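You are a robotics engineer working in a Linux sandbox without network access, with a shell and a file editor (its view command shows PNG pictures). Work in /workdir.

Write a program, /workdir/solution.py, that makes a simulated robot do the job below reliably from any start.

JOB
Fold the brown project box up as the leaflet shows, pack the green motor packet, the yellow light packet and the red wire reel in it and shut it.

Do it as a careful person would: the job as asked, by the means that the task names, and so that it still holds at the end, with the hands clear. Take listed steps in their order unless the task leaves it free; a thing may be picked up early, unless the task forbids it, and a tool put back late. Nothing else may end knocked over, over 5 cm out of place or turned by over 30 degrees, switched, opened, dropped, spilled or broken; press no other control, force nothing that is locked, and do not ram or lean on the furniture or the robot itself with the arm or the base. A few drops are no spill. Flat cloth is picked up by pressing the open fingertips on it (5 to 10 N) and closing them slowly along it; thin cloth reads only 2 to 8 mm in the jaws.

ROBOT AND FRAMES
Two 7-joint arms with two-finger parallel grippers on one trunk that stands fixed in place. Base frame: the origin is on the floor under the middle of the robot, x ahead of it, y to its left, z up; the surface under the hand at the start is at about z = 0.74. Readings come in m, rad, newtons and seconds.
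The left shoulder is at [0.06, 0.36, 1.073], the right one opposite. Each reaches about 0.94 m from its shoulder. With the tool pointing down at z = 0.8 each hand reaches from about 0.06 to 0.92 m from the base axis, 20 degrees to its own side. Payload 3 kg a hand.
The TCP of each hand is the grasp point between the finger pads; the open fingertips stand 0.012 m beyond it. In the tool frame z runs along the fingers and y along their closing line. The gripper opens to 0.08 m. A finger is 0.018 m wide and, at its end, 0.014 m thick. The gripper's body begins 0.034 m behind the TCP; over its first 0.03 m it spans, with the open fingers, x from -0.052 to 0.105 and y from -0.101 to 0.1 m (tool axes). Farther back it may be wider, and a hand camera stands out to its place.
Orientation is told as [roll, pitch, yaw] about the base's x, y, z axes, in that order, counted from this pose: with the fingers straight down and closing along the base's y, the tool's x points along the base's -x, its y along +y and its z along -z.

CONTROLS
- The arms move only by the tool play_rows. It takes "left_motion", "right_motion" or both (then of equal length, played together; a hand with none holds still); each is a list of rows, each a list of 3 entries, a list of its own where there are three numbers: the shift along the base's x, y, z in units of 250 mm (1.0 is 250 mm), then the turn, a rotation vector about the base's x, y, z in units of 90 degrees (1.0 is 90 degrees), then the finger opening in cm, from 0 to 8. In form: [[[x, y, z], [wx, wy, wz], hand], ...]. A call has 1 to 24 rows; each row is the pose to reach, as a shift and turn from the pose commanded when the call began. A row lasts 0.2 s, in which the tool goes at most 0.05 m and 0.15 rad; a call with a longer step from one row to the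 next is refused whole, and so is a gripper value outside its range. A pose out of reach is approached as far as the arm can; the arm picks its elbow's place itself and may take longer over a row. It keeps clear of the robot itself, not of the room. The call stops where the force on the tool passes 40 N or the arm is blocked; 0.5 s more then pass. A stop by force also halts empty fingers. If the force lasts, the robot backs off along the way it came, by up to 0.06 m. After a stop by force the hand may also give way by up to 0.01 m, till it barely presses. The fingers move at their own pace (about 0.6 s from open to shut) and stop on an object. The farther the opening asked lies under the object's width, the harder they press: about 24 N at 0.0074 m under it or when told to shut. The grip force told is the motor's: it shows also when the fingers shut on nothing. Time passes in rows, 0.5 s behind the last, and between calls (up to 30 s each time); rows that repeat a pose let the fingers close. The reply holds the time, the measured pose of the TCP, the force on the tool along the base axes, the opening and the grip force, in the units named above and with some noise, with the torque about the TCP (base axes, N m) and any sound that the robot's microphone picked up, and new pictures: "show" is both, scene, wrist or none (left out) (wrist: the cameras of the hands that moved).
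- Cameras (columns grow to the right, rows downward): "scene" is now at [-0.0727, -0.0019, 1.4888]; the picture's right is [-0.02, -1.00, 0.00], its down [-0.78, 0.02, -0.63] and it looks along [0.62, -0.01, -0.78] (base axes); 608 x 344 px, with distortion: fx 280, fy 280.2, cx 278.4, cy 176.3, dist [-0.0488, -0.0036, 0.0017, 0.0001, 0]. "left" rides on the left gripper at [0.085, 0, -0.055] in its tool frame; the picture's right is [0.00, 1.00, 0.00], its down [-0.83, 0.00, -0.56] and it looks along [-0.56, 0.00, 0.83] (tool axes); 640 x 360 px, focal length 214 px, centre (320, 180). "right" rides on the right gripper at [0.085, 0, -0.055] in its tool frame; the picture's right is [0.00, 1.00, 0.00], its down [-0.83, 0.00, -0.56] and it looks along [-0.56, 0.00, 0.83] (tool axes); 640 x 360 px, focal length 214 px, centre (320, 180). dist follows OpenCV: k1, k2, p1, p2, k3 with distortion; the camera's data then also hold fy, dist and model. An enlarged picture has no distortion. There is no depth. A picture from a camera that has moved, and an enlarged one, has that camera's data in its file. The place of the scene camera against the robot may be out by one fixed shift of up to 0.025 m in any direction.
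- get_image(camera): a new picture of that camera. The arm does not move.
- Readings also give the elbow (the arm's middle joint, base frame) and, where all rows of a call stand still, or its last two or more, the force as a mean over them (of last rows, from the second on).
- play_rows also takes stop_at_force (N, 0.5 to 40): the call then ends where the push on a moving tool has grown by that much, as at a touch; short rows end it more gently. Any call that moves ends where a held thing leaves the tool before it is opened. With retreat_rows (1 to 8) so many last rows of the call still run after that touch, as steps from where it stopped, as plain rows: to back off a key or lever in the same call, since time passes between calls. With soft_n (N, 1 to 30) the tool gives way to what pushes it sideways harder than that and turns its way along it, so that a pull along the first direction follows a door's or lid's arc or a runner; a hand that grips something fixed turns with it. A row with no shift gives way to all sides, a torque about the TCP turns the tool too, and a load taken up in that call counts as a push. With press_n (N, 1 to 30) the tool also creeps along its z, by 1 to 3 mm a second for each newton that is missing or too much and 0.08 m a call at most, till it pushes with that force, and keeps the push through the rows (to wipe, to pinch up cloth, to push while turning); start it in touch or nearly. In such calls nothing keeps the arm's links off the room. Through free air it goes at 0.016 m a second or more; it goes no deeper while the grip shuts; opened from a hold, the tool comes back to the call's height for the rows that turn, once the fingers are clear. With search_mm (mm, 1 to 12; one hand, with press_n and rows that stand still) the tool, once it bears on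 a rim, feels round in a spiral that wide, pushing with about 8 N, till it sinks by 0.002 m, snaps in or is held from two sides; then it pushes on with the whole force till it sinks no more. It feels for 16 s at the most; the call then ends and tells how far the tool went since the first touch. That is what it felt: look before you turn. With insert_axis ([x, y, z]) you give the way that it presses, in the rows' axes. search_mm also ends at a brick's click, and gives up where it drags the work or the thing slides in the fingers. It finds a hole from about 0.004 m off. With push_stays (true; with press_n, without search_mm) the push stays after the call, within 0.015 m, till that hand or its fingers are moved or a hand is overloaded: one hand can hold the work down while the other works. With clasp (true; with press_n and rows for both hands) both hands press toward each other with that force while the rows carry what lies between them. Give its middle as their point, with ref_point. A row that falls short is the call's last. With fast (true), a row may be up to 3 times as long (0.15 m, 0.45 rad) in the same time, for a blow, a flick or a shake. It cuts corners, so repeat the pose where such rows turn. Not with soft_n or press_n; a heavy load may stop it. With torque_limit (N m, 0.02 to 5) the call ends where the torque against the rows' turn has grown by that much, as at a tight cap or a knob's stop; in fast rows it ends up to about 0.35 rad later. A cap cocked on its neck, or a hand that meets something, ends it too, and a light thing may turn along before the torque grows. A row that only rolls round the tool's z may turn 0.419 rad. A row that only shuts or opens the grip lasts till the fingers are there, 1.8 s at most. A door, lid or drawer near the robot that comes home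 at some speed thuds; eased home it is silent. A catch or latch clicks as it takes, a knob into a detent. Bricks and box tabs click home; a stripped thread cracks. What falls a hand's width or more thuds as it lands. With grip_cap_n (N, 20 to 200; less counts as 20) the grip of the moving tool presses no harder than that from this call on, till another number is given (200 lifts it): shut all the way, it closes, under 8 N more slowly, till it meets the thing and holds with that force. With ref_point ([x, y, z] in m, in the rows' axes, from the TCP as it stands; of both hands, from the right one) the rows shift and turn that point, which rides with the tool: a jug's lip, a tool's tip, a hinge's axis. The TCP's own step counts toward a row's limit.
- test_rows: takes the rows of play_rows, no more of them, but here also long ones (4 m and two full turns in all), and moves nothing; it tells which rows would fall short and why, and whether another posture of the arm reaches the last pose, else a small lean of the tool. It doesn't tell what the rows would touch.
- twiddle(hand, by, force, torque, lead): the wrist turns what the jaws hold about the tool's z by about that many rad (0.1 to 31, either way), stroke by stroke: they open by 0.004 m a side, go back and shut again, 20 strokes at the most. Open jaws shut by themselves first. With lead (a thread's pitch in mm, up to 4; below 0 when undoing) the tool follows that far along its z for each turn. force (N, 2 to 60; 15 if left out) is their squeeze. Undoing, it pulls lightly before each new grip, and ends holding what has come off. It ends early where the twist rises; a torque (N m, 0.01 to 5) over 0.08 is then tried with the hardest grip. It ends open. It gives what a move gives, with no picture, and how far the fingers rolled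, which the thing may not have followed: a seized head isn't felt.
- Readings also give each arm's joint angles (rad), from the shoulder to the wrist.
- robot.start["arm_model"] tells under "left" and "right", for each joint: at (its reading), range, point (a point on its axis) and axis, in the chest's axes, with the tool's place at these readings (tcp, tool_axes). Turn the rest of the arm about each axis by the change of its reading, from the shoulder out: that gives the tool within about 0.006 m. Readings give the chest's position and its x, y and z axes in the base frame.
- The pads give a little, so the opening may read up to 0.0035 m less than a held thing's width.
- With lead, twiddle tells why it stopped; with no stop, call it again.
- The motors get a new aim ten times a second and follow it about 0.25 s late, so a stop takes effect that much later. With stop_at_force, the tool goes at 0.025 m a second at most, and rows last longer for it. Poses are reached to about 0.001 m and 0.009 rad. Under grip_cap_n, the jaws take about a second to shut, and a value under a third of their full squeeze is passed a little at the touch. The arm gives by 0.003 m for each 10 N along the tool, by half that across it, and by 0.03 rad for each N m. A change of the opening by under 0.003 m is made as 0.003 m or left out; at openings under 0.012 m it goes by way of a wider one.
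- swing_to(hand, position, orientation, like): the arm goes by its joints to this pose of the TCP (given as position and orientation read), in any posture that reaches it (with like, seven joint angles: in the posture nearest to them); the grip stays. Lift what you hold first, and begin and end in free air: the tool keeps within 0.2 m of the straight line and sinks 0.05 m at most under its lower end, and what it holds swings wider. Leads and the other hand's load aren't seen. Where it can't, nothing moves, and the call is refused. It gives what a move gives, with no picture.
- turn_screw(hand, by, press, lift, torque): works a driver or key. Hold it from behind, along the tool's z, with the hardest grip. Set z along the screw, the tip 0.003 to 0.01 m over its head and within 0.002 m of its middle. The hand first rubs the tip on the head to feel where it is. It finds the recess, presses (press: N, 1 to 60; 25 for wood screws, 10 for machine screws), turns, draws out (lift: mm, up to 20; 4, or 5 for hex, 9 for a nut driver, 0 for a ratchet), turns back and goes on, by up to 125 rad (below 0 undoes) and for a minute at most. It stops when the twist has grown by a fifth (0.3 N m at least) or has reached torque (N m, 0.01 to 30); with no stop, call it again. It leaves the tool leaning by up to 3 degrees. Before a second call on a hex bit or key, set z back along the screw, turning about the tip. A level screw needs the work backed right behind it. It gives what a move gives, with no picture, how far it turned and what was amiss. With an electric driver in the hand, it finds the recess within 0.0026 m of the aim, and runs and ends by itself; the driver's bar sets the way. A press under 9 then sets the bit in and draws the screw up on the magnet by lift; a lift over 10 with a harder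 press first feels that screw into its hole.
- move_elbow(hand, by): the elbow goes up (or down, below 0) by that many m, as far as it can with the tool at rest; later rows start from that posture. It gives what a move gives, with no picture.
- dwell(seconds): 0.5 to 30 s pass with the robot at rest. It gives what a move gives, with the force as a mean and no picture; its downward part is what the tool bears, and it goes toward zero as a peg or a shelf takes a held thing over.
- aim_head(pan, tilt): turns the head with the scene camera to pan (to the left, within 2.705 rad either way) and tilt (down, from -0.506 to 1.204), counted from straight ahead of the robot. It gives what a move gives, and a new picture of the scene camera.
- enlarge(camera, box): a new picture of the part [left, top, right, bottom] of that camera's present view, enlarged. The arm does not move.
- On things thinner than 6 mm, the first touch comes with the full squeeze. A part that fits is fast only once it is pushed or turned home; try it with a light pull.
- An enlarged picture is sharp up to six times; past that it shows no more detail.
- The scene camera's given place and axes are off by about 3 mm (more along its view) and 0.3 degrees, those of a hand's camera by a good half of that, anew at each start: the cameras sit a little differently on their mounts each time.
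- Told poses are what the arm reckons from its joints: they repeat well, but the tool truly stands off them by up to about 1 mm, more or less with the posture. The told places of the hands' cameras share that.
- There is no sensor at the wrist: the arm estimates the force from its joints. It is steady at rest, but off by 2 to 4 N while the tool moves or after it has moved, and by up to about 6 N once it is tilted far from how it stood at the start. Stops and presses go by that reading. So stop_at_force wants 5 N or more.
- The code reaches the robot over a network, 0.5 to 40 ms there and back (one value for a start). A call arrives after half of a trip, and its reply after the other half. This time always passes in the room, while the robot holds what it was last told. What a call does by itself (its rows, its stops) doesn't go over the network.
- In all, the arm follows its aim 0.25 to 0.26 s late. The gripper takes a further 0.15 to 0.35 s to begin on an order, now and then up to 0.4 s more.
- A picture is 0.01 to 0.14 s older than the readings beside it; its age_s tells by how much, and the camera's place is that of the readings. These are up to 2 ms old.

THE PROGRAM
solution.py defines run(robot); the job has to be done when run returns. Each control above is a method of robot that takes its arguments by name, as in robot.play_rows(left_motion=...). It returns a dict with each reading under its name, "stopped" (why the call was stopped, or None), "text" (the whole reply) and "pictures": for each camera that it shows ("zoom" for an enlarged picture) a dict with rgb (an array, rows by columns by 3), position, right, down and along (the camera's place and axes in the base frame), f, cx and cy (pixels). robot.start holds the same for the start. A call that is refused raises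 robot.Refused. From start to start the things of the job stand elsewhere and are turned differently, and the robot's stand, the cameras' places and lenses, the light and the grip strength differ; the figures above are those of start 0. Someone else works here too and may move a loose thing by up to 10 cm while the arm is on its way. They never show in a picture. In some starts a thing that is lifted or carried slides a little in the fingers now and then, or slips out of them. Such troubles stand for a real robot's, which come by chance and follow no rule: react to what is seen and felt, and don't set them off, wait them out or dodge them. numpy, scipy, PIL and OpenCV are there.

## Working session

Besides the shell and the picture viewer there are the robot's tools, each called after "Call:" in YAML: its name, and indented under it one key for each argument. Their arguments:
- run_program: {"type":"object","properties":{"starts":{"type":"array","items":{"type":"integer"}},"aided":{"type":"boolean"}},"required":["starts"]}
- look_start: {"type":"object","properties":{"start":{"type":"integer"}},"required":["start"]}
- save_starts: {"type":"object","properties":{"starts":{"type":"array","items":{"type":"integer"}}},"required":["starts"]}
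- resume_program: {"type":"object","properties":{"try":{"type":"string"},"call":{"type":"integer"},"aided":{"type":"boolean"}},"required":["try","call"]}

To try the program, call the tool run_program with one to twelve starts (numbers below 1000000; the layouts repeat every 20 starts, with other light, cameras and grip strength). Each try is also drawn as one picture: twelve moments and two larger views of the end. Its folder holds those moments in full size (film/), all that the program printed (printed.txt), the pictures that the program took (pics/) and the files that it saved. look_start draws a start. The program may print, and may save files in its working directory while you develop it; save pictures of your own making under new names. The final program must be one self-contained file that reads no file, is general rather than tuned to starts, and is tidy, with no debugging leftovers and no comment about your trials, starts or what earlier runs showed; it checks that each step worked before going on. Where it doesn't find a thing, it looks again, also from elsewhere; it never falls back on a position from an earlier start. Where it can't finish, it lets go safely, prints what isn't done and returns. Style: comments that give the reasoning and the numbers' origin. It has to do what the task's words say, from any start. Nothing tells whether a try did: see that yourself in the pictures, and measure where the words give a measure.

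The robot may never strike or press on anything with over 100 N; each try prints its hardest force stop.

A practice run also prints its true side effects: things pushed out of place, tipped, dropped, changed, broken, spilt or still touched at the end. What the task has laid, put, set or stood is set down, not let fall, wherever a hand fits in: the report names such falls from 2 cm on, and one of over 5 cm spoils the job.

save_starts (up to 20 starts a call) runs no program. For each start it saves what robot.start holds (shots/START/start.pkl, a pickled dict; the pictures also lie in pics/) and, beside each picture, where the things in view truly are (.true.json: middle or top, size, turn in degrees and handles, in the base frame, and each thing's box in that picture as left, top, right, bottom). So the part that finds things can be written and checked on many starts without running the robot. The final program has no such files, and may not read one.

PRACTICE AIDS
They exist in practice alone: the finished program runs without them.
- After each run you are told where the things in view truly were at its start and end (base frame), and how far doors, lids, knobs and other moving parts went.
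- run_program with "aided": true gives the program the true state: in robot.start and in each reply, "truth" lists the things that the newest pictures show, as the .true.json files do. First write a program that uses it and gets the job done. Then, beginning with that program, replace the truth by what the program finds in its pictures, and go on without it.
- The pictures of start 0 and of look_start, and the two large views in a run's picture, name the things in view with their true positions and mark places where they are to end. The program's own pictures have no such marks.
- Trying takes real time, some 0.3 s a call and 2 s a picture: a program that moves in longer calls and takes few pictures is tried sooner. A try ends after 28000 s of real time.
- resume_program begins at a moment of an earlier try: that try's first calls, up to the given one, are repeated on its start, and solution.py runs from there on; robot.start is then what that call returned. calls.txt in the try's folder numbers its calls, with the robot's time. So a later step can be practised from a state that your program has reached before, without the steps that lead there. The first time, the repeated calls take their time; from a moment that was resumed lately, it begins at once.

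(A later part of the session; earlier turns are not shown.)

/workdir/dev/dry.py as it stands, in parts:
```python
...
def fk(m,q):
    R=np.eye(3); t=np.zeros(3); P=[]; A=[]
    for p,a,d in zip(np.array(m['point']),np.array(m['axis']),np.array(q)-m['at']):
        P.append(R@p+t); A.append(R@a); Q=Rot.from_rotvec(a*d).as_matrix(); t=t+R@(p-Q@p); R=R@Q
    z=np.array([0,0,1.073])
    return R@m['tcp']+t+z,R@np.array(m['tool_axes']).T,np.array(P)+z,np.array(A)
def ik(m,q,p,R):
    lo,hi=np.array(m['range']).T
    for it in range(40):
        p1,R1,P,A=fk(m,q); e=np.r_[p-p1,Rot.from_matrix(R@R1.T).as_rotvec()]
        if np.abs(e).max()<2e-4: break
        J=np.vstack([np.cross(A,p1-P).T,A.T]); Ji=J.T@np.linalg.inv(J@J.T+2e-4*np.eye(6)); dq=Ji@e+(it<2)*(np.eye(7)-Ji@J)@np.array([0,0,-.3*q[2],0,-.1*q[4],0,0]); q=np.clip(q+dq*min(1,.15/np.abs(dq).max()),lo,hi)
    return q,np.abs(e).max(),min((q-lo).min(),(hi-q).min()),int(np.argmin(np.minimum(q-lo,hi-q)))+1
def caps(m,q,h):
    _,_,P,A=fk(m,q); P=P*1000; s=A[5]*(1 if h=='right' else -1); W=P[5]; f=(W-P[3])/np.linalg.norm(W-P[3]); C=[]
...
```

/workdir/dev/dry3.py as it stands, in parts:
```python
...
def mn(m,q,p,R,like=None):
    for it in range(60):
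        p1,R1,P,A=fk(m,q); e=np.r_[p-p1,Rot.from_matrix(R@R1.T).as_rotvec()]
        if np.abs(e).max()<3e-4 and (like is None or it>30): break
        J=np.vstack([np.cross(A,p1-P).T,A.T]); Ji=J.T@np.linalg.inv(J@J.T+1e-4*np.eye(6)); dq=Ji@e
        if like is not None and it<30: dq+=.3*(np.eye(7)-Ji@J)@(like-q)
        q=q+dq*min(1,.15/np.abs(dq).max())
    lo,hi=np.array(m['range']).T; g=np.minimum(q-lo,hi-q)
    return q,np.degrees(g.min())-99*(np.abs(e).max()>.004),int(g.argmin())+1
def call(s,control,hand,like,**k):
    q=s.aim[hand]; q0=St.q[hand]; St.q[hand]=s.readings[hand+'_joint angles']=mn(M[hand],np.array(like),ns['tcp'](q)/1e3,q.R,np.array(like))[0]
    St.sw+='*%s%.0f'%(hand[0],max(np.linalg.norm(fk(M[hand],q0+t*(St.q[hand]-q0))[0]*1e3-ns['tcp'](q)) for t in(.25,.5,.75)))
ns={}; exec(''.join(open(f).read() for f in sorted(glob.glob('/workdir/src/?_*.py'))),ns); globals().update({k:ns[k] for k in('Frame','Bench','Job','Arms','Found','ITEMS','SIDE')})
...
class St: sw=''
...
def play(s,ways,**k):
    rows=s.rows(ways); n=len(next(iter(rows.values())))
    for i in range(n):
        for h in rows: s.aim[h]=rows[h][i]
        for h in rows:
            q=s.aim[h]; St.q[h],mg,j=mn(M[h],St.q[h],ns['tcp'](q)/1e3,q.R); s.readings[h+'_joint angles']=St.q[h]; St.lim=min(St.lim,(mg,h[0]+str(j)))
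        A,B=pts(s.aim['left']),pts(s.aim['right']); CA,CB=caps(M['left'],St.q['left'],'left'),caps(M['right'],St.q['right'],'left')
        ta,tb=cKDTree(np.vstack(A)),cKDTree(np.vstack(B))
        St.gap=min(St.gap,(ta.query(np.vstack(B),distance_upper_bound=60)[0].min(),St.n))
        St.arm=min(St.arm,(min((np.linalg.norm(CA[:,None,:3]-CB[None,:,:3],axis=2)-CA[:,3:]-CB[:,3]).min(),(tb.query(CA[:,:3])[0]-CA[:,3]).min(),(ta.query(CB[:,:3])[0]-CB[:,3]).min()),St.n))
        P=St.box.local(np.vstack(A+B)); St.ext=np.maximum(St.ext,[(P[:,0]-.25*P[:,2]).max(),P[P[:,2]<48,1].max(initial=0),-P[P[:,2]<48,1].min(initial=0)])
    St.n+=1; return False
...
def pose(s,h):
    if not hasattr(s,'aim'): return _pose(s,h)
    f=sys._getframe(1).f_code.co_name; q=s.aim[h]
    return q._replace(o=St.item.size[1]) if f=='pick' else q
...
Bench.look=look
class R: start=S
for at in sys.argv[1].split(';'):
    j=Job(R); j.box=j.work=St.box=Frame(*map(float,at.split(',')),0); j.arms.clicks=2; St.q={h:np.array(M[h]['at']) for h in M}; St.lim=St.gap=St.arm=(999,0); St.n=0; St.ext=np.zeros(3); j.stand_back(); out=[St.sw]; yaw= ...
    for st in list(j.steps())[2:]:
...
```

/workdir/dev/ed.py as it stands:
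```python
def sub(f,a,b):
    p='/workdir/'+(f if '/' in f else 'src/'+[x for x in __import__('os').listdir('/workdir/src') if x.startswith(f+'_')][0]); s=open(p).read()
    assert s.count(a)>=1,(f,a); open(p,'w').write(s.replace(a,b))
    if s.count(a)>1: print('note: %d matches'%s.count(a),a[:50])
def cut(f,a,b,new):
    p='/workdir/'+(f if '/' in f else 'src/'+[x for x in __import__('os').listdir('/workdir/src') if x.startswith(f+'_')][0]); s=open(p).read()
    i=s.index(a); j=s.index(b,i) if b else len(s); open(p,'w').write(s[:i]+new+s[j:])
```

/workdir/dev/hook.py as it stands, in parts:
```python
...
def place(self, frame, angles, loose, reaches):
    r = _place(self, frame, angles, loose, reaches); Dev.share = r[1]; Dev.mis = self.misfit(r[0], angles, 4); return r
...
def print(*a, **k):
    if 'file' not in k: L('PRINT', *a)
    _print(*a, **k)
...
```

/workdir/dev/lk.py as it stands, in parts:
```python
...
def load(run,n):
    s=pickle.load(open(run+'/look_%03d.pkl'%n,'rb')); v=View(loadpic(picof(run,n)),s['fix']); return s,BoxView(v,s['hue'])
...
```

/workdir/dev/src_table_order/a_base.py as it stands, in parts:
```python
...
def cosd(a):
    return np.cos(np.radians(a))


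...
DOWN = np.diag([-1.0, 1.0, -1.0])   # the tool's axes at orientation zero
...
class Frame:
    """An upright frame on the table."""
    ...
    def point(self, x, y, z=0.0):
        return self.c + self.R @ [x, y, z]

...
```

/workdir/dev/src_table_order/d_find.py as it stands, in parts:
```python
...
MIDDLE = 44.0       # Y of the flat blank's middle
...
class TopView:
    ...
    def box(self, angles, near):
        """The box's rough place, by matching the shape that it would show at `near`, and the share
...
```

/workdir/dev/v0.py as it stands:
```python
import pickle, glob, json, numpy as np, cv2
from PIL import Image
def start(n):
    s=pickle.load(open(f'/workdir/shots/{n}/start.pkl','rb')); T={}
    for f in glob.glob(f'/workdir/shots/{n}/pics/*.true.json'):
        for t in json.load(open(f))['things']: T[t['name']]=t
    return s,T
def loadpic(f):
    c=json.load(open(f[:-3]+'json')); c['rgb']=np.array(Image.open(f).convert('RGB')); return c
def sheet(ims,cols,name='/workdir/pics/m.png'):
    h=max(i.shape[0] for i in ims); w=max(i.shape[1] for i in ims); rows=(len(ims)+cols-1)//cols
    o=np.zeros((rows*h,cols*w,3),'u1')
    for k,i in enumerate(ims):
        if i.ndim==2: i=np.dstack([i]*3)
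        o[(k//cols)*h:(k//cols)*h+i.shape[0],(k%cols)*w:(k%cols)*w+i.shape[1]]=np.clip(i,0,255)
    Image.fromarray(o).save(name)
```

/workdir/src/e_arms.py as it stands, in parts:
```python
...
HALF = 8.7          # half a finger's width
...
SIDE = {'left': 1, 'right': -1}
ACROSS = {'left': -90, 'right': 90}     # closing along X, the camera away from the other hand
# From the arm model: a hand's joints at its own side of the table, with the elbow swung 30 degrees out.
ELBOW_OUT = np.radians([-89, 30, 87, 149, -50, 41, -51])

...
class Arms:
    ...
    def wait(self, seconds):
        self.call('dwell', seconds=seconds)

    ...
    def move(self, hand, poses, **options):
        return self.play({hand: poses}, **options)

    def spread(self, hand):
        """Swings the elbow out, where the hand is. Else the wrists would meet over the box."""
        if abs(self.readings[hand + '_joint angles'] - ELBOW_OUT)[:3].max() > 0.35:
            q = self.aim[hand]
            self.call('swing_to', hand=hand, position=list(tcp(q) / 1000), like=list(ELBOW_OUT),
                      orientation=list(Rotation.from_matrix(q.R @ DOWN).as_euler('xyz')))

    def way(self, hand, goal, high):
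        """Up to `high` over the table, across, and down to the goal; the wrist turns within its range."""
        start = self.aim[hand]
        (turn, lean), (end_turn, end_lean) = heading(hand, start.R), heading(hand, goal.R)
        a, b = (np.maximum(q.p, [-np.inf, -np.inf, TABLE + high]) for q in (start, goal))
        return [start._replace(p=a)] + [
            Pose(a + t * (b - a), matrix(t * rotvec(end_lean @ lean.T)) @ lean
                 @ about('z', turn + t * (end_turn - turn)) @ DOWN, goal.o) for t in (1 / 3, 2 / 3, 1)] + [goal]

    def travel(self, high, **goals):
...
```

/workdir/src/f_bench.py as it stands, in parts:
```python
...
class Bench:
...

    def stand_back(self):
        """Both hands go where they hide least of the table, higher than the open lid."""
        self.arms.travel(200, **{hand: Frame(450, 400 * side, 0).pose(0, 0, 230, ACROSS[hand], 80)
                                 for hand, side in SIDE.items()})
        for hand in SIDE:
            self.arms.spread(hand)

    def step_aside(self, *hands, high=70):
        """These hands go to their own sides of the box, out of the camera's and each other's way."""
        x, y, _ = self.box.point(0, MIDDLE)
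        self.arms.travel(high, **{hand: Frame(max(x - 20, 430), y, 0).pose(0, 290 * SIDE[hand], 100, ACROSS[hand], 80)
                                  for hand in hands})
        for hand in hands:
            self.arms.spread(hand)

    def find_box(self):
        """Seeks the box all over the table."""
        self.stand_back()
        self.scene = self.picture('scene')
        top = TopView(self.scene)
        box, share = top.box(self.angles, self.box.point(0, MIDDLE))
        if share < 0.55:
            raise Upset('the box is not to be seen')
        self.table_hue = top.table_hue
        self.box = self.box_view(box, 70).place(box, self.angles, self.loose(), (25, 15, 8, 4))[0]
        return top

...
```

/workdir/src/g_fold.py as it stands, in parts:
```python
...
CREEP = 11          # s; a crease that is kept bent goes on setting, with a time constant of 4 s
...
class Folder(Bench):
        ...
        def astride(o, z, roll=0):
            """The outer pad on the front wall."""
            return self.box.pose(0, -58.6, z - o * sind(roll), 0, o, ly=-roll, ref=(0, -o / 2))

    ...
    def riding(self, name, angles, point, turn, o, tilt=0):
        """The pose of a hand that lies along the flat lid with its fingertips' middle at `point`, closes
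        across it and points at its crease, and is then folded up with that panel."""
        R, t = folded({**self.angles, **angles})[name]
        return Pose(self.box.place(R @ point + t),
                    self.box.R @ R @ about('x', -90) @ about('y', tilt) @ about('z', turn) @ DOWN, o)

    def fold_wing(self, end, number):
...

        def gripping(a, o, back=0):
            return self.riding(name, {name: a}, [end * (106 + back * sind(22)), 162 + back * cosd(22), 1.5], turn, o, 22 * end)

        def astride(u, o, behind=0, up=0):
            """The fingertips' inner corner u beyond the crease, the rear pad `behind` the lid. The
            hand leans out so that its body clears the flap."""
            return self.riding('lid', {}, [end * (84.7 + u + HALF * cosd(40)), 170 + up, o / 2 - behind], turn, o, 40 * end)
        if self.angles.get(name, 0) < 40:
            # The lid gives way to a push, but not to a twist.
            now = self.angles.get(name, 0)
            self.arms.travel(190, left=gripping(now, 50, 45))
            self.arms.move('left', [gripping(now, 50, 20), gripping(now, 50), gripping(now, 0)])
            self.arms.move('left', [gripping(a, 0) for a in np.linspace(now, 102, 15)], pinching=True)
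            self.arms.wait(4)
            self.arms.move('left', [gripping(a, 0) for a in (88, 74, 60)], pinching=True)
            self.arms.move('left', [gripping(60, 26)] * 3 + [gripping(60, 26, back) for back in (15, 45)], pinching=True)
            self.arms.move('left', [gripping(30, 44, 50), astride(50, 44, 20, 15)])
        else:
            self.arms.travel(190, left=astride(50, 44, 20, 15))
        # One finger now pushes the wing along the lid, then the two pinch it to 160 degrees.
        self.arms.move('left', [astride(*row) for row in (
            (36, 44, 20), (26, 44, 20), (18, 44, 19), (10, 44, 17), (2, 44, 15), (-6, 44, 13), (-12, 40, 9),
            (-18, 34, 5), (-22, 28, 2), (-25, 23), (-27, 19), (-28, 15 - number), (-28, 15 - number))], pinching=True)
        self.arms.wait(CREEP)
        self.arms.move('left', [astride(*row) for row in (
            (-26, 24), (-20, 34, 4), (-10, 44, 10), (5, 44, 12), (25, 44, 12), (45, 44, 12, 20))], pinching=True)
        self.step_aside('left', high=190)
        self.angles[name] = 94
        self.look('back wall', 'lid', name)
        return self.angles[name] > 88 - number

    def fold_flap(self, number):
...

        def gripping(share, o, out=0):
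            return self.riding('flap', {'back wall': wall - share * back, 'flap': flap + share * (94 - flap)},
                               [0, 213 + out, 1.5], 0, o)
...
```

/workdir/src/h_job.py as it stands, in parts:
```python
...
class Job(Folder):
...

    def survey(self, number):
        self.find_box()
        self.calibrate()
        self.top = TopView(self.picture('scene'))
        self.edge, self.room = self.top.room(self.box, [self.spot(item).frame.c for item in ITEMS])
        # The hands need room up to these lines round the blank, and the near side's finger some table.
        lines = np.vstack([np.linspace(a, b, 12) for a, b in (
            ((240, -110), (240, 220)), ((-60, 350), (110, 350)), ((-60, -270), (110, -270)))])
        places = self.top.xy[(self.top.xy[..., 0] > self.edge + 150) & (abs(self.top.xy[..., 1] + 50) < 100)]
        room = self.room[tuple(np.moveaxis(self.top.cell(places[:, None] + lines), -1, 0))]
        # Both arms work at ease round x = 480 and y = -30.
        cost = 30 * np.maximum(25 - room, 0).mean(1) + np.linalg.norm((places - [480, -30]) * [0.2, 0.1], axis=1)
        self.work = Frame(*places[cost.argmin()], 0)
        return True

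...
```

```bash
cd /workdir && python3 -c "
import pickle,numpy as np
np.set_printoptions(precision=0,suppress=True,linewidth=200)
for s in range(20):
    S=pickle.load(open('shots/%d/start.pkl'%s,'rb'))
    print(s,np.array(S['left_position'])*1000,np.array(S['right_position'])*1000,np.degrees(S['left_joint angles'])[:4],np.degrees(S['right_joint angles'])[:4], np.round(S['chest position'],3)*1000)
print(np.degrees(S['arm_model']['left']['range']).T, np.degrees(S['arm_model']['right']['range']).T)
"
```

```text
0 [545. 323. 996.] [ 650. -213. 1012.] [  2.  -5.   2. 136.] [ 10.  13.   5. 110.] [  -0.    0. 1073.]
1 [ 547.  324. 1036.] [ 556. -168. 1018.] [  1.  -8.   3. 133.] [ 17.   1.   4. 126.] [   0.    0. 1073.]
2 [ 575.  141. 1038.] [ 593. -326.  996.] [ 18.   4.   5. 119.] [  6.   3.  -2. 127.] [   0.   -0. 1073.]
3 [ 512.  253. 1022.] [ 505. -230. 1007.] [  7. -11.   6. 138.] [ 11. -10.   6. 140.] [   0.   -0. 1073.]
4 [ 537.  436. 1058.] [ 527. -115.  991.] [ -8. -10.  -0. 132.] [ 23.   2.   5. 129.] [  -0.    0. 1073.]
5 [600. 351. 988.] [ 637. -162.  989.] [  1.   5.   0. 126.] [ 14.  15.   6. 111.] [  -0.   -0. 1073.]
6 [ 488.  241. 1007.] [ 577. -237. 1021.] [  8. -13.   7. 143.] [  9.   0.   4. 126.] [   0.   -0. 1073.]
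7 [ 536.  329. 1008.] [ 587. -158. 1043.] [ -1.  -7.   4. 137.] [ 16.   4.   5. 118.] [   0.   -0. 1073.]
8 [ 531.  174. 1010.] [ 606. -326. 1015.] [ 14.  -3.   7. 131.] [  4.   3.  -0. 123.] [  -0.   -0. 1073.]
9 [ 592.  335. 1049.] [ 673. -139.  979.] [  2.  -1.   1. 123.] [ 16.  23.   4. 101.] [  -0.   -0. 1073.]
10 [ 662.  227. 1034.] [ 644. -252. 1075.] [  8.  14.   5. 106.] [  6.   8.   5. 108.] [  -0.    0. 1073.]
11 [ 537.  338. 1003.] [ 550.  -98. 1068.] [  2.  -7.   1. 137.] [ 24.   2.   4. 117.] [  -0.    0. 1073.]
12 [ 394.  398. 1006.] [586. -28. 984.] [-11. -34.   5. 161.] [ 28.  18.   5. 108.] [   0.   -0. 1073.]
13 [ 492.  237. 1046.] [ 576. -270. 1064.] [  7. -15.   8. 139.] [  5.  -4.   5. 124.] [   0.   -0. 1073.]
14 [ 521.  139. 1014.] [ 559. -392. 1002.] [ 20.  -2.   5. 130.] [ -5.  -3.   1. 133.] [  -0.   -0. 1073.]
15 [ 521.  311. 1042.] [ 503. -136. 1072.] [  2. -12.   4. 137.] [ 21.  -9.   6. 128.] [  -0.   -0. 1073.]
16 [ 612.  239. 1049.] [ 513. -231. 1049.] [  7.   4.   5. 117.] [  9. -12.   7. 135.] [   0.    0. 1073.]
17 [ 493.  340. 1045.] [ 479.  -78. 1013.] [  2. -18.   1. 142.] [ 30.  -3.   4. 132.] [   0.    0. 1073.]
18 [ 515.  122. 1002.] [ 548. -411. 1070.] [ 21.  -1.   7. 131.] [ -6. -10.   0. 130.] [  -0.    0. 1073.]
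19 [ 535.  405. 1041.] [ 483.  -40. 1004.] [ -7. -10.   2. 135.] [ 32.   1.   5. 127.] [   0.   -0. 1073.]
[[-164.  -99. -164.    6. -164.  -33. -209.]
 [ 164.   99.  164.  174.  164.  179.  119.]] [[-164.  -99. -164.    6. -164.  -33. -209.]
 [ 164.   99.  164.  174.  164.  179.  119.]]
```

```bash
cd /workdir && cat > dev/q4.py <<'E'
import sys; sys.argv=['x','']; src=open('/workdir/dev/dry3.py').read(); exec(src[:src.index('class R:')])
np.set_printoptions(precision=0,suppress=True,linewidth=200)
tcp=ns['tcp']; EO=ns['ELBOW_OUT']
for X,Y,Z in ((450,400,230),(520,400,230),(560,400,230),(600,400,230)):
  res=[]
  for s in range(0,20):
    S=pickle.load(open('/workdir/shots/%d/start.pkl'%s,'rb'))
    for h,side in SIDE.items():
        m=S['arm_model'][h]; q=np.array(m['at']); g=Frame(X,Y*side,0).pose(0,0,Z,ns['ACROSS'][h],80)
        p0,R0=fk(m,q)[:2]
        for t in np.linspace(0,1,12): q=mn(m,q,p0+t*(tcp(g)/1e3-p0),ns['matrix'](t*ns['rotvec'](g.R@R0.T))@R0)[0]
        q1=mn(m,EO,tcp(g)/1e3,g.R,EO)[0]
        D=np.array([fk(m,q+t*(q1-q))[0]*1e3-tcp(g) for t in np.linspace(0,1,9)]); D[:,1]*=side
        res.append(np.r_[D.min(0),D.max(0),np.degrees(q[1])])
  res=np.array(res); print(X,Y,Z,res.min(0)[:3],res.max(0)[3:6],res[:,6].min(),res[:,6].max(),np.degrees(q1),fk(m,q1)[2][3]*1e3)
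E
python3 dev/q4.py
```

```text
450 400 230 [ -98.  -42. -175.] [ 0. 41.  0.] -21.9366173502705 -19.713880267112557 [-118.   48.  113.  150.  -49.   64.  -59.] [  27. -583. 1310.]
520 400 230 [ -60.  -27. -142.] [ 0. 16.  0.] -8.197608093536232 -7.482594907960192 [-104.   38.  102.  139.  -44.   60.  -63.] [  95. -555. 1333.]
560 400 230 [ -44.  -22. -120.] [0. 6. 0.] -1.180239095084824 -1.0815796818805934 [-94.  35.  93. 131. -42.  59. -65.] [ 131. -540. 1336.]
600 400 230 [ -36.  -21. -106.] [-0.  1.  0.] 5.1272180707246475 5.378035882840932 [-83.  35.  84. 124. -41.  60. -66.] [ 166. -536. 1327.]
```

```bash
cd /workdir && cat > dev/q4.py <<'E'
import sys; sys.argv=['x','']; src=open('/workdir/dev/dry3.py').read(); exec(src[:src.index('class R:')])
np.set_printoptions(precision=0,suppress=True,linewidth=200)
tcp=ns['tcp']; EO=ns['ELBOW_OUT']
for X,Y,Z in ((600,380,250),(640,380,250)):
 for LK in ([(-45,10,45),(-70,18,70),(-80,30,80)],[(-40,12,40),(-65,22,65),(-75,32,75)]):
  res=[]
  for s in range(0,20):
    S=pickle.load(open('/workdir/shots/%d/start.pkl'%s,'rb'))
    for h,side in SIDE.items():
        m=S['arm_model'][h]; q=np.array(m['at']); g=Frame(X,Y*side,0).pose(0,0,Z,ns['ACROSS'][h],80)
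        p0,R0=fk(m,q)[:2]
        for t in np.linspace(0,1,12): q=mn(m,q,p0+t*(tcp(g)/1e3-p0),ns['matrix'](t*ns['rotvec'](g.R@R0.T))@R0)[0]
        D=[]; q00=q
        for l in LK:
            like=np.r_[np.radians(l),q[3:]]
            q1=mn(m,like,tcp(g)/1e3,g.R,like)[0]
            D+=[fk(m,q+t*(q1-q))[0]*1e3-tcp(g) for t in np.linspace(0,1,9)]; q=q1
        D=np.array(D); D[:,1]*=side
        res.append(np.r_[D.min(0),D.max(0),np.degrees(q00[:3])])
  res=np.array(res); print(X,Y,Z,res.min(0)[:3],res.max(0)[3:6],res[:,6:].min(0),res[:,6:].max(0),np.degrees(q1),fk(m,q1)[2][3]*1e3)
E
python3 dev/q4.py
```

```text
600 380 250 [-1. -0. -6.] [0. 0. 0.] [ -6.   3. -17.] [14.  3.  4.] [-78.  16.  79. 125. -19.  54. -78.] [ 160. -443. 1373.]
600 380 250 [-1. -0. -4.] [0. 0. 0.] [ -6.   3. -17.] [14.  3.  4.] [-77.  14.  77. 125. -17.  53. -80.] [ 159. -432. 1376.]
640 380 250 [ -2.  -1. -13.] [-0.  0.  0.] [ -8.  10. -13.] [11. 10.  7.] [-68.  28.  73. 115. -31.  60. -71.] [ 195. -487. 1342.]
640 380 250 [ -2.  -1. -11.] [-0.  0.  0.] [ -8.  10. -13.] [11. 10.  7.] [-67.  26.  71. 115. -29.  59. -72.] [ 195. -479. 1346.]
```

```bash
cd /workdir && python3 - <<'E'
exec(open('dev/ed.py').read())
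cut('e','    def spread(self, hand):','    def way(self','''    def spread(self, hand):
        """Swings the elbow out if it has strayed, else the wrists would meet over the box. Three
        short swings keep the hand within 15 mm of where it is."""
        q = self.aim[hand]
        if not 0.46 < SIDE[hand] * self.readings[hand + '_elbow'][1] < 0.6:
            for share in (1 / 3, 1 / 2, 1):
                joints = np.array(self.readings[hand + '_joint angles'])
                self.call('swing_to', hand=hand, position=list(tcp(q) / 1000),
                          orientation=list(Rotation.from_matrix(q.R @ DOWN).as_euler('xyz')),
                          like=list(joints + share * (ELBOW_OUT - joints)))

''')
sub('a' if False else 'e',"with the elbow swung 30 degrees out.","with the elbow swung out to y = 0.52 m.") if False else None
sub('a',"with the elbow swung 30 degrees out.","with the elbow swung out to y = 0.52 m.")
cut('f','    def stand_back(self):','    def step_aside','''    def stand_back(self, x=450):
        """Both hands go where they hide least of the table, higher than the open lid."""
        self.arms.travel(200, **{hand: Frame(x, 400 * side, 0).pose(0, 0, 230, ACROSS[hand], 80)
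                                 for hand, side in SIDE.items()})
        for hand in SIDE:
            self.arms.spread(hand)

''')
sub('h','''    def survey(self, number):
        self.find_box()''','''    def survey(self, number):
        # At this reach the upper arms stand upright, so the elbows can swing out without a detour.
        self.stand_back(x=600)
        self.find_box()''')
sub('dev/dry3.py',"s.readings[hand+'_joint angles']=mn(M[hand],np.array(like),ns['tcp'](q)/1e3,q.R,np.array(like))[0]","s.readings[hand+'_joint angles']=mn(M[hand],np.array(like),ns['tcp'](q)/1e3,q.R,np.array(like))[0]; s.readings[hand+'_elbow']=fk(M[hand],St.q[hand])[2][3]")
sub('dev/dry3.py',"s.readings[h+'_joint angles']=St.q[h];","s.readings[h+'_joint angles']=St.q[h]; s.readings[h+'_elbow']=fk(M[h],St.q[h])[2][3];")
sub('dev/dry3.py',"j.stand_back(); out","j.stand_back(600); j.stand_back(); out")
E
python3 dev/dry3.py "510,-30;480,-30;540,20;500,40;560,-80"
```

```text
510,-30 *l2*l2*l165*r2*r2*r164 | tb*l1*l1*l1*r0*r0*r0 | ffs*r0*r0*r0 g33@5 | fns*r0*r0*r0 g33@3 | fnfe*r0*r0*r0 | fffe*r0*r0*r0 | rfw*r0*r0*r0 g32@7 | lfw g30@6 | fnbe*l0*l0*l0 g28@4 | ffbe*l0*l0*l0 g28@2 | rbw*l0*l0*l0 | fnw*l0*l0*l0 L9l4 | ffw*l0*l0*l0 | ff*l3*l6*l6 | sb*l0*l0*l0*l0*l0*l0*r0*r0*r0 g26@8
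480,-30 *l0*l0*l0*l0*l0*l0*r0*r0*r0*l2*l2*l165*r2*r2*r164 | tb*l0*l1*l1*r0*r0*r0 | ffs*r0*r0*r0 g33@5 | fns*r0*r0*r0 g33@3 | fnfe*r0*r0*r0 | fffe*r0*r0*r0 | rfw*r0*r0*r0 g32@7 | lfw g30@6 | fnbe*l0*l0*l0 g28@4 | ffbe*l0*l0*l0 g28@2 | rbw*l0*l0*l0 | fnw*l0*l0*l0 L5l4 | ffw*l0*l0*l1 | ff*l1*l7*l8 | sb*l0*l0*l0*l0*l0*l0*r0*r0*r0 g26@8
540,20 *l0*l0*l0*l0*l0*l0*r0*r0*r0*l2*l2*l165*r2*r2*r164 | tb*l1*l1*l0*r0*r0*r0 | ffs*r0*r0*r0 g33@5 | fns*r0*r0*r0 g33@3 | fnfe*r0*r0*r0 | fffe*r0*r0*r0 | rfw*r0*r0*r0 g32@7 | lfw g30@6 | fnbe*l0*l0*l0 g28@4 | ffbe*l0*l0*l0 g28@2 | rbw*l0*l0*l0 | fnw*l0*l0*l0 L8l4 | ffw*l0*l0*l0 | ff*l3*l5*l5 | sb*l0*l0*l0*l0*l0*l0*r0*r0*r0 g26@8
500,40 *l0*l0*l0*l0*l0*l0*r0*r0*r0*l2*l2*l165*r2*r2*r164 | tb*l0*l0*l0*r0*r0*r0 | ffs*r0*r0*r0 g33@5 | fns*r0*r0*r0 g33@3 | fnfe*r0*r0*r0 | fffe*r0*r0*r0 | rfw*r0*r0*r0 g32@7 | lfw g30@6 | fnbe*l0*l0*l0 g28@4 | ffbe*l0*l0*l0 g28@2 | rbw*l0*l0*l0 | fnw*l0*l0*l0 L-1l4 | ffw*l0*l1*l1 | ff*l2*l7*l9 | sb*l0*l0*l0*l0*l0*l0*r0*r0*r0 g26@8
560,-80 *l0*l0*l0*l0*l0*l0*r0*r0*r0*l2*l2*l165*r2*r2*r164 | tb*l1*l1*l1*r0*r0*r0 | ffs*r0*r0*r0 g33@5 | fns*r0*r0*r0 g33@3 | fnfe*r0*r0*r0 | fffe*r0*r0*r0 | rfw*r0*r0*r0 g32@7 | lfw g30@6 | fnbe*l0*l0*l0 g28@4 | ffbe*l0*l0*l0 g28@2 | rbw*l0*l0*l0 | fnw*l0*l0*l0 | ffw*l2*l2*l1 L-80l2 | ff*l3*l3*l2 | sb*l0*l0*l0*l0*l0*l0*r0*r0*r0 g26@8Traceback (most recent call last):
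  File "<stdin>", line 15, in <module>
  File "<string>", line 3, in sub
AssertionError: ('a', 'with the elbow swung 30 degrees out.')
```

```bash
cd /workdir && python3 - <<'E'
exec(open('dev/ed.py').read())
sub('e',"with the elbow swung 30 degrees out.","with the elbow swung out to y = 0.52 m.")
cut('f','    def stand_back(self):','    def step_aside','''    def stand_back(self, x=450):
        """Both hands go where they hide least of the table, higher than the open lid."""
        self.arms.travel(200, **{hand: Frame(x, 400 * side, 0).pose(0, 0, 230, ACROSS[hand], 80)
                                 for hand, side in SIDE.items()})
        for hand in SIDE:
            self.arms.spread(hand)

''')
sub('h','''    def survey(self, number):
        self.find_box()''','''    def survey(self, number):
        # At this reach the upper arms stand upright, so the elbows can swing out without a detour.
        self.stand_back(x=600)
        self.find_box()''')
sub('dev/dry3.py',"s.readings[hand+'_joint angles']=mn(M[hand],np.array(like),ns['tcp'](q)/1e3,q.R,np.array(like))[0]","s.readings[hand+'_joint angles']=mn(M[hand],np.array(like),ns['tcp'](q)/1e3,q.R,np.array(like))[0]; s.readings[hand+'_elbow']=fk(M[hand],St.q[hand])[2][3]")
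sub('dev/dry3.py',"s.readings[h+'_joint angles']=St.q[h];","s.readings[h+'_joint angles']=St.q[h]; s.readings[h+'_elbow']=fk(M[h],St.q[h])[2][3];")
sub('dev/dry3.py',"j.stand_back(); out","St.sw=''; j.stand_back(600); j.stand_back(); out")
E
python3 dev/dry3.py "510,-30;480,-30;540,20;500,40;560,-80"
```

```text
510,-30 *l2*l10*l16*r2*r11*r14 | tb*l2*l2*l2*r1*r0*r0 | ffs g33@5 | fns g33@3 | fnfe | fffe | rfw g32@7 | lfw g30@6 | fnbe g28@4 | ffbe g28@2 | rbw | fnw L8l4 | ffw | ff*l3*l4*l4 | sb g26@8
480,-30 *l2*l10*l16*r2*r11*r14 | tb*l1*l1*l2*r0*r0*r0 | ffs g33@5 | fns g33@3 | fnfe | fffe | rfw g32@7 | lfw g30@6 | fnbe g28@4 | ffbe g28@2 | rbw | fnw L4l4 | ffw | ff*l1*l6*l7 | sb g26@8
540,20 *l2*l10*l16*r2*r11*r14 | tb*l1*l1*l1*r1*r1*r0 | ffs g33@5 | fns g33@3 | fnfe | fffe | rfw g32@7 | lfw g30@6 | fnbe g28@4 | ffbe g28@2 | rbw | fnw*l1*l1*l1 L7l4 | ffw | ff*l4*l7*l6 | sb g26@8
500,40 *l2*l10*l16*r2*r11*r14 | tb*l1*l1*l1*r1*r1*r0 L11l4 | ffs g33@5 | fns g33@3 | fnfe | fffe | rfw g32@7 | lfw g30@6 | fnbe g28@4 | ffbe g28@2 | rbw | fnw*l1*l1*l1 L-2l4 | ffw | ff*l2*l7*l10 | sb g26@8
560,-80 *l2*l10*l16*r2*r11*r14 | tb*l2*l2*l1 | ffs g33@5 | fns g33@3 | fnfe | fffe | rfw g32@7 | lfw g30@6 | fnbe g28@4 | ffbe g28@2 | rbw | fnw | ffw*l0*l351*l4 L-92l4 | ff*l3*l3*l2 | sb g26@8
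```

```bash
cd /workdir && python3 dev/dry3.py "440,-120;440,-80;460,-60;460,-120;500,-120;530,-80;540,-40;560,0;580,40;520,40;540,80" "back wall,wing" | sed 's/\*[lr][0-9]*//g'; ls dev/v*.py; head -30 dev/v4.py
```

```text
440,-120  | rbw L4l3 | fnw L11l4 | ffw
440,-80  | rbw L4l3 | fnw L6l4 | ffw
460,-60  | rbw | fnw L5l4 | ffw
460,-120  | rbw L5l3 | fnw | ffw
500,-120  | rbw | fnw | ffw
530,-80  | rbw | fnw | ffw
540,-40  | rbw | fnw | ffw
560,0  | rbw | fnw | ffw L-80l2
580,40  | rbw | fnw L11l5 | ffw L-79l2
520,40  | rbw | fnw L2l4 | ffw
540,80  | rbw | fnw L3l4 | ffw
dev/v0.py
dev/v1.py
dev/v2.py
dev/v3.py
dev/v4.py
exec(open('/workdir/dev/v0.py').read())
import time
for f in('a_base','b_view','c_model','d_find'): exec(open(f'/workdir/src/{f}.py').read())
np.set_printoptions(precision=1,suppress=True,linewidth=200)
TH=np.array([.115,.153])
v=View(loadpic('/workdir/runs/025_start0/pics/025_zoom.png'),np.zeros(6))
x,ok=align([(v,v.brown,lambda x:np.r_[x[3]*v.axes[:,2],0,0,0])],lambda x:box_solids(Frame(*x[:3]),{}),[529,-45,0,0],[30,30,10,20],[25,15,8,4,3]); print(x,ok); fix=v.fix
TR={'near side':90,'far side':90,'near front ear':90,'far front ear':90,'front wall':90,'wall top':88,'inner wall':91}
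T2={**TR,'near back ear':90,'far back ear':90}
for f,A in [('036_start0/pics/081',{'near side':75,'far side':76,'near front ear':96,'far front ear':96,'front wall':47,'wall top':9,'near back ear':-10,'far back ear':-10}),('048_start0/pics/143',T2),('048_start0/pics/156',{**T2,'near wing':79}),
  ('051_start0/pics/216',{**T2,'near wing':79,'far wing':75,'back wall':46,'lid':17,'flap':96}),('053_start0/pics/189',{**T2,'near wing':93,'far wing':97}),('059_start0/pics/232',{**T2,'near wing':93,'far wing':97,'back wall':87,'lid':96,'flap':83})]:
    v=View(loadpic('runs/%s_zoom.png'%f),fix); B=BoxView(v,TH); t=time.time()
    F,sh=B.place(Frame(529,-45,0),A,[k for k in A if k not in TR or '036' in f],(25,15,8,4,3)); t1=time.time()-t
    print(f,F.c,'%.1f'%F.yaw,'share %.2f misfit %.0f %.0f t %.1f'%(sh,B.misfit(F,A),B.misfit(F,A,3),t1)); t=time.time()
    print('   ',' '.join('%s %g/%g'%(''.join(w[0] for w in k.split()),B.crease(F,A,k),A.get(k,0)) for k in PANELS if k!='floor' and 'tab' not in k),'t %.1f'%(time.time()-t))
```

```bash
cd /workdir && python3 - <<'E'
exec(open('dev/ed.py').read())
sub('g',"return self.riding('lid', {}, [end * (84.7 + u + HALF * cosd(40)), 170 + up, o / 2 - behind], turn, o, 40 * end)",
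        "return self.riding('lid', {}, [end * (84.7 + u + HALF * cosd(27)), 173 + up, o / 2 - behind], turn, o, 27 * end)")
sub('g',"[gripping(30, 44, 50), astride(50, 44, 20, 15)]","[gripping(30, 44, 50), astride(50, 44, 26, 15)]")
sub('g',"left=astride(50, 44, 20, 15)","left=astride(50, 44, 26, 15)")
cut('g',"        self.arms.move('left', [astride(*row) for row in (\n            (36, 44, 20)","        self.step_aside('left', high=190)\n        self.angles[name] = 94",
'''        self.arms.move('left', [astride(*row) for row in (
            (36, 44, 26), (26, 44, 26), (18, 44, 26), (10, 44, 26), (3, 44, 26), (-3, 44, 26), (-3, 32, 14), (-4, 22, 4),
            (-4, 22, 4), (-9, 22, 2), (-14, 18), (-17, 18), (-17 - 2 * number, 13), (-17 - 2 * number, 13))], pinching=True)
        self.arms.wait(CREEP)
        self.arms.move('left', [astride(*row) for row in (
            (-17, 22, 2), (-12, 34, 10), (0, 44, 22), (25, 44, 24), (45, 44, 24, 20))], pinching=True)
''')
cut('g',"        def gripping(share, o, out=0):","        self.step_aside('left', high=190)\n        self.angles['flap'] = 55",
'''        def gripping(share, o, rest, out=0):
            """The flap is bent by that share of the way from its angle at `rest` to 94 degrees."""
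            return self.riding('flap', {'back wall': wall - share * back, 'flap': rest + share * (94 - rest)},
                               [0, 213 + out, 1.5], 0, o)
        self.arms.travel(190, left=gripping(0, 50, flap, 45))
        self.arms.move('left', [gripping(0, 50, flap, 20), gripping(0, 50, flap), gripping(0, 0, flap)])
        self.arms.move('left', [gripping(share, 0, flap) for share in np.linspace(0, 1, 15)], pinching=True)
        self.arms.wait(CREEP)
        self.arms.move('left', [gripping(share, 0, 55) for share in np.linspace(1, 0, 7)], pinching=True)
        self.arms.move('left', [gripping(0, 30, 55, out) for out in (0, 0, 0, 15, 45)], pinching=True)
''')
sub('h',"""        # Both arms work at ease round x = 480 and y = -30.
        cost = 30 * np.maximum(25 - room, 0).mean(1) + np.linalg.norm((places - [480, -30]) * [0.2, 0.1], axis=1)""",
"""        # Both arms work at ease round x = 500 and y = -40.
        cost = 30 * np.maximum(25 - room, 0).mean(1) + np.linalg.norm((places - [500, -40]) * [0.2, 0.1], axis=1)""")
E
python3 dev/dry3.py "440,-120;440,-30;436,48;500,40;560,0;590,40;570,-80;500,-40" "back wall,wing,flap" | sed 's/\*[lr][0-9]*//g'
for y in 115 -118; do YAW=$y OFF=40,40,0 python3 dev/dry3.py "500,-40;450,20" "turn";YAW=$y OFF=0,-60,0 python3 dev/dry3.py "500,-40;450,20" "turn"; done
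```

```text
440,-120  | rbw L4l3 | fnw L11l4 | ffw | ff
440,-30  | rbw L5l3 | fnw L0l4 | ffw | ff
436,48  | rbw | fnw L-12l4 | ffw | ff
500,40  | rbw | fnw L1l4 | ffw | ff
560,0  | rbw | fnw | ffw | ff
590,40  | rbw | fnw | ffw | ff
570,-80  | rbw | fnw | ffw | ff
500,-40  | rbw | fnw L10l4 | ffw | ff
500,-40 *l2*l10*l16*r2*r11*r14 | tb*l2*l2*l78 L-41l3
450,20 *l2*l10*l16*r2*r11*r14 | tb*l27*l2*l43 L-116l1
500,-40 *l2*l10*l16*r2*r11*r14 | tb*l3*l3*l82 L-53l3
450,20 *l2*l10*l16*r2*r11*r14 | tb*l32*l2*l42 L-114l1
500,-40 *l2*l10*l16*r2*r11*r14 | tb*r4*r3*r85 L-58r3
450,20 *l2*l10*l16*r2*r11*r14 | tb*r2*r1*r52 L-74r3
500,-40 *l2*l10*l16*r2*r11*r14 | tb*r18*r4*r93 L-83r3
450,20 *l2*l10*l16*r2*r11*r14 | tb*r20*r1*r59 L-95r3
```

```bash
cd /workdir && python3 - <<'E'
exec(open('dev/ed.py').read())
sub('dev/dry3.py',"        if like is not None and it<30:","""        lo,hi=np.array(m['range']).T; st=((q>=hi-1e-6)&(dq>0))|((q<=lo+1e-6)&(dq<0))
        if st.any(): J=J*~st; Ji=J.T@np.linalg.inv(J@J.T+1e-4*np.eye(6)); dq=Ji@e
        if like is not None and it<30:""")
sub('dev/dry3.py',"q=q+dq*min(1,.15/np.abs(dq).max())\n    lo,hi=np.array(m['range']).T; g=np.minimum(q-lo,hi-q)\n","q=np.clip(q+dq*min(1,.15/np.abs(dq).max()),lo,hi)\n    lo,hi=np.array(m['range']).T; g=np.minimum(q-lo,hi-q)\n")
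sub('dev/dry3.py',"St.lim=min(St.lim,(mg,h[0]+str(j)))","St.lim=min(St.lim,(mg,h[0]+str(j)+'@%d.%d'%(St.n,i)))")
E
python3 dev/dry3.py "440,-30;436,48;500,40" "back wall,wing,flap" | sed 's/\*[lr][0-9]*//g'
for y in 115 -118; do YAW=$y OFF=40,40,0 python3 dev/dry3.py "500,-40;450,20" "turn";YAW=$y OFF=0,-60,0 python3 dev/dry3.py "500,-40;450,20" "turn"; done
```

```text
440,-30  | rbw L5l3@6.16 | fnw L0l4@8.5 | ffw | ff
436,48  | rbw | fnw L-99l1@8.11 | ffw | ff
500,40  | rbw | fnw L1l4@8.1 | ffw | ff
500,-40 *l2*l10*l16*r2*r11*r14 | tb*l0*l0*l66:33@2 L0l3@2.11
450,20 *l2*l10*l16*r2*r11*r14 | tb*l0*l186*l1 L-99l3@2.14
500,-40 *l2*l10*l16*r2*r11*r14 | tb*l0*l0*l66:33@2 L0l3@2.10
450,20 *l2*l10*l16*r2*r11*r14 | tb*l0*l186*l1 L-99l3@2.14
500,-40 *l2*l10*l16*r2*r11*r14 | tb*r0*r0*r67 L0r3@2.10
450,20 *l2*l10*l16*r2*r11*r14 | tb*r0*r0*r30 L0r3@2.10
500,-40 *l2*l10*l16*r2*r11*r14 | tb*r26*r133*r91 L-99r3@2.14
450,20 *l2*l10*l16*r2*r11*r14 | tb*r9*r214*r2 L-99r3@2.10
```

```bash
cd /workdir && python3 - <<'E'
exec(open('dev/ed.py').read())
cut('e','    def spread(self, hand):','    def way(self','''    def spread(self, hand):
        """Swings the elbow out. At this reach the upper arm stands upright, so it can get there from
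        any posture, and short swings keep the hand within some 20 mm of its place."""
        q = Frame(600, 400 * SIDE[hand], 0).pose(0, 0, 240, ACROSS[hand], 80)
        self.travel(100, **{hand: q})
        for share in (1 / 4, 1 / 3, 1 / 2, 1):
            joints = np.array(self.readings[hand + '_joint angles'])
            self.call('swing_to', hand=hand, position=list(tcp(q) / 1000),
                      orientation=list(Rotation.from_matrix(q.R @ DOWN).as_euler('xyz')),
                      like=list(joints + share * (ELBOW_OUT - joints)))

''')
cut('f','    def stand_back(self','    def find_box','''    def stand_back(self):
        """Both hands go where they hide least of the table, higher than the open lid."""
        self.arms.travel(200, **{hand: Frame(450, 400 * side, 0).pose(0, 0, 230, ACROSS[hand], 80)
                                 for hand, side in SIDE.items()})

    def step_aside(self, *hands, high=70):
        """These hands go to their own sides of the box, out of the camera's and each other's way."""
        x, y, _ = self.box.point(0, MIDDLE)
        places = {hand: Frame(max(x - 20, 430), y, 0).pose(0, 290 * SIDE[hand], 100, ACROSS[hand], 80) for hand in hands}
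        self.arms.travel(high, **places)
        # Once the blank is turned the elbows have to stay out, or the wrists would meet over the box.
        for hand in hands:
            if abs(self.box.yaw) < 20 and not 0.46 < SIDE[hand] * self.arms.readings[hand + '_elbow'][1] < 0.6:
                self.arms.spread(hand)
                self.arms.travel(100, **{hand: places[hand]})

''')
sub('h','''        # At this reach the upper arms stand upright, so the elbows can swing out without a detour.
        self.stand_back(x=600)
''','')
sub('dev/dry3.py',"j.stand_back(600); j.stand_back()","j.stand_back()")
sub('g',"""        if self.angles.get(name, 0) < 40:
            # The lid gives way""","""        beside = self.box.pose(end * 140, 210, 130, turn, 50)
        self.arms.travel(70, left=beside)
        if self.angles.get(name, 0) < 40:
            # The lid gives way""")
sub('g',"""            self.arms.travel(190, left=gripping(now, 50, 45))
            self.arms.move('left', [gripping(now, 50, 20), gripping(now, 50), gripping(now, 0)])""",
"""            self.arms.move('left', [gripping(now, 50, back) for back in (45, 20, 0)] + [gripping(now, 0)])""")
sub('g',"""            self.arms.move('left', [gripping(30, 44, 50), astride(50, 44, 26, 15)])
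        else:
            self.arms.travel(190, left=astride(50, 44, 26, 15))
""","""            self.arms.move('left', [gripping(30, 44, 45)])
""")
sub('g',"""            (36, 44, 26), (26, 44, 26), (18, 44, 26), (10, 44, 26), (3, 44, 26), (-3, 44, 26), (-3, 32, 14), (-4, 22, 4),
            (-4, 22, 4), (-9,""","""            (46, 44, 26, 15), (36, 44, 26), (26, 44, 26), (18, 44, 26), (10, 44, 26), (3, 44, 26), (-3, 44, 26), (-3, 32, 14),
            (-4, 22, 4), (-4, 22, 4), (-9,""")
sub('g',"""(25, 44, 24), (45, 44, 24, 20))], pinching=True)
        self.step_aside('left', high=190)""","""(25, 44, 24))] + [beside], pinching=True)
        self.step_aside('left')""")
E
for y in 115 -118 60; do YAW=$y OFF=40,40,0 python3 dev/dry3.py "500,-40;440,40;570,-60"; done
```

```text
500,-40  | tb*r2*r2*r9*r18 | ffs g33@5 | fns g33@3 | fnfe | fffe | rfw g32@7 | lfw g30@6 | fnbe*l0*l0*l0*l0 g28@4 | ffbe g28@2 | rbw | fnw L12l4@6.4 | ffw | ff*l1*l2*l9*l4 | sb g26@8
440,40  | tb*r3*r2*r7*r24 L0l7@1.0 | ffs*r0*r0*r0*r0 g33@5 | fns*r0*r0*r0*r0 g33@3 | fnfe*r0*r0*r0*r0 | fffe*r0*r0*r0*r0 | rfw g32@7 | lfw g30@6 | fnbe g28@4 | ffbe g28@2 | rbw | fnw*l1*l1*l1*l1 L-99l4@1.0 | ffw | ff*l1*l2*l10*l4 | sb g26@8
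570,-60  | tb*l1*l1*l1*l0*r1*r2*r9*r16 | ffs g33@5 | fns g33@3 | fnfe | fffe | rfw g32@7 | lfw g30@6 | fnbe g28@4 | ffbe g28@2 | rbw | fnw | ffw | ff*l1*l4*l3*l2 | sb g26@8
500,-40  | tb*l2*l2*l7*l22 L2r7@1.2 | ffs g33@5 | fns g33@3 | fnfe | fffe*r0*r0*r0*r0 | rfw g32@7 | lfw g30@6 | fnbe g28@4 | ffbe g28@2 | rbw | fnw | ffw | ff*l1*l2*l9*l4 | sb g26@8
440,40  | tb*r0*r0*r0*r0 L-99l6@3.10 | ffs*r0*r0*r0*r0:31@5 g33@5 L-99l6@0.0 | fns*r0*r0*r0*r0:46@5 g33@3 | fnfe*r0*r0*r0*r0:48@1 | fffe*r0*r0*r0*r0:41@1 | rfw:2@7 g32@7 L0l6@1.4 | lfw:48@5 g30@6 L0l6@1.1 | fnbe:2@3 g28@4 L-99l6@2.0 | ffbe:12@1 g28@2 L-99l6@0.0 | rbw L-99l5@6.2 | fnw*l9*l86*l6*l63 L-99l1@6.3 | ffw | ff*l1*l2*l10*l4 | sb g26@8
570,-60  | tb*l2*l2*l8*l21 | ffs g33@5 | fns g33@3 | fnfe | fffe | rfw g32@7 | lfw g30@6 | fnbe g28@4 | ffbe g28@2 | rbw | fnw | ffw | ff*l1*l4*l3*l2 | sb g26@8
500,-40  | tb*l1*l2*l12*l6*r2*r2*r8*r18 | ffs g33@5 | fns g33@3 | fnfe | fffe | rfw g32@7 | lfw g30@6 | fnbe g28@4 | ffbe g28@2 | rbw | fnw | ffw | ff*l1*l2*l9*l4 | sb g26@8
440,40  | tb*l1*l2*l12*l6*r3*r2*r7*r24 | ffs*r0*r0*r0*r0 g33@5 | fns*r0*r0*r0*r0 g33@3 | fnfe*r0*r0*r0*r0 | fffe*r0*r0*r0*r0 | rfw g32@7 | lfw g30@6 | fnbe g28@4 | ffbe g28@2 | rbw | fnw*l1*l1*l1*l1 L-99l4@1.0 | ffw | ff*l1*l2*l10*l4 | sb g26@8
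570,-60  | tb*l1*l2*l12*l6*r2*r2*r9*r16 | ffs g33@5 | fns g33@3 | fnfe | fffe | rfw g32@7 | lfw g30@6 | fnbe g28@4 | ffbe g28@2 | rbw | fnw | ffw | ff*l1*l4*l3*l2 | sb g26@8
```

```bash
cd /workdir && python3 - <<'E'
import json,glob,numpy as np
for s in range(20):
    T={}
    for f in glob.glob('shots/%d/pics/*.true.json'%s):
        for t in json.load(open(f))['things']: T[t['name']]=t
    o=[]
    for n,t in T.items():
        if n.startswith('brown project box ') : continue
        o.append('%s %d,%d y%d'%(n.split()[0][:5]+n.split()[-1][:4],t['centre'][0]*1e3,t['centre'][1]*1e3,t['yaw'])+(' s%s'%[int(1e3*v) for v in t['size']] if s==0 else ''))
    print(s,'; '.join(sorted(o)))
E
grep -h "^#.* work" runs/062*/log.txt; ls runs | tail -8
```

```text
0 brassnut 526,520 y90 s[21, 21, 13]; brownbox 541,1 y-74 s[178, 113, 3]; deckspac 586,570 y90 s[13, 13, 36]; greenpack 624,235 y-130 s[58, 38, 20]; redreel 583,-242 y102 s[42, 42, 20]; roverbatt 466,527 y-90 s[50, 14, 14]; yellopack 434,170 y28 s[55, 36, 18]
1 brassnut 526,520 y90; brownbox 623,42 y93; deckspac 586,520 y90; greenpack 709,279 y-125; redreel 423,-247 y168; roverbatt 466,527 y-90; yellopack 505,265 y68
2 boxleaf 844,-166 y-88; brownbox 468,-52 y-107; greenpack 326,183 y102; redreel 569,-362 y73; yellopack 558,132 y-146
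3 brassnut 476,420 y90; brownbox 536,-39 y-95; deckspac 536,470 y90; greenpack 608,209 y-26; redreel 444,-286 y11; roverbatt 416,427 y-90; yellopack 445,165 y-19
4 brassnut 576,620 y90; brownbox 632,72 y-119; deckspac 636,620 y90; greenpack 736,318 y122; redreel 579,-118 y26; roverbatt 516,627 y-90; yellopack 544,291 y-5
5 boxleaf 815,159 y-87; brownbox 471,-4 y55; deckspac 486,620 y90; greenpack 495,273 y129; redreel 337,-161 y-162; yellopack 590,260 y142
6 boxleaf 839,-120 y-104; brownbox 409,-48 y-77; deckspac 486,520 y90; greenpack 380,144 y142; redreel 586,-206 y71; yellopack 569,176 y58
7 brassnut 426,570 y90; brownbox 420,14 y-104; deckspac 486,570 y90; greenpack 549,368 y-177; redreel 340,-208 y-74; yellopack 502,241 y142
8 brownbox 605,-54 y90; greenpack 360,96 y10; redreel 480,-232 y27; yellopack 485,291 y-142
9 boxleaf 914,-88 y-87; brownbox 623,-5 y48; deckspac 586,520 y90; greenpack 579,338 y-173; redreel 441,-156 y62; yellopack 697,212 y-85
10 boxleaf 784,-189 y-100; brownbox 451,-45 y61; deckspac 486,470 y90; greenpack 404,215 y106; redreel 496,-288 y-26; yellopack 536,212 y-65
11 brassnut 426,570 y90; brownbox 507,56 y112; deckspac 486,570 y90; greenpack 377,315 y-119; redreel 389,-191 y129; yellopack 497,263 y3
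12 boxleaf 832,-59 y-91; brassnut 426,620 y90; brownbox 451,110 y-84; greenpack 377,332 y10; redreel 460,-102 y112; yellopack 587,305 y-114
13 brassnut 526,470 y90; brownbox 618,-73 y-113; deckspac 586,470 y90; greenpack 517,216 y1; redreel 437,-214 y-43; roverbatt 466,477 y-90; yellopack 687,155 y-54
14 brownbox 587,-111 y-59; greenpack 581,103 y152; redreel 563,-325 y-111; yellopack 777,112 y101
15 brassnut 426,520 y90; brownbox 458,9 y-110; deckspac 486,520 y90; greenpack 381,210 y-85; redreel 366,-164 y-106; yellopack 577,191 y176
16 brownbox 428,-52 y-81; greenpack 332,134 y-93; redreel 433,-294 y100; yellopack 480,144 y69
17 brownbox 501,41 y-57; greenpack 377,265 y-93; redreel 534,-167 y114; yellopack 487,276 y-150
18 brownbox 492,-184 y-65; deckspac 536,420 y90; greenpack 589,127 y34; redreel 591,-351 y23; yellopack 428,66 y24
19 boxleaf 781,15 y-104; brownbox 478,84 y110; greenpack 380,276 y41; redreel 452,-148 y160; yellopack 567,345 y-97
#21 t23 work 532,-32 edge 380.0 box 586,-113 y-58.8 e[ 1.  -1.6] 0.2
#21 t23 work 484,-80 edge 332.0 box 491,-184 y-64.9 e[-0.6 -0.8] 0.1
#21 t23 work 436,48 edge 284.0 box 478,84 y109.7 e[0.5 0.3] -0.3
#21 t22 work 456,-32 edge 284.0 box 471,-4 y54.7 e[0.5 0.1] -0.3
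#21 t22 work 480,-32 edge 284.0 box 419,15 y-104.4 e[-0.4 -1.3] -0.4
#21 t22 work 536,-32 edge 384.0 box 624,-6 y48.6 e[-0.3 -1. ] 0.6
062_start14
062_start18
062_start19
062_start5
062_start7
062_start9
063_start18
064_start19
```

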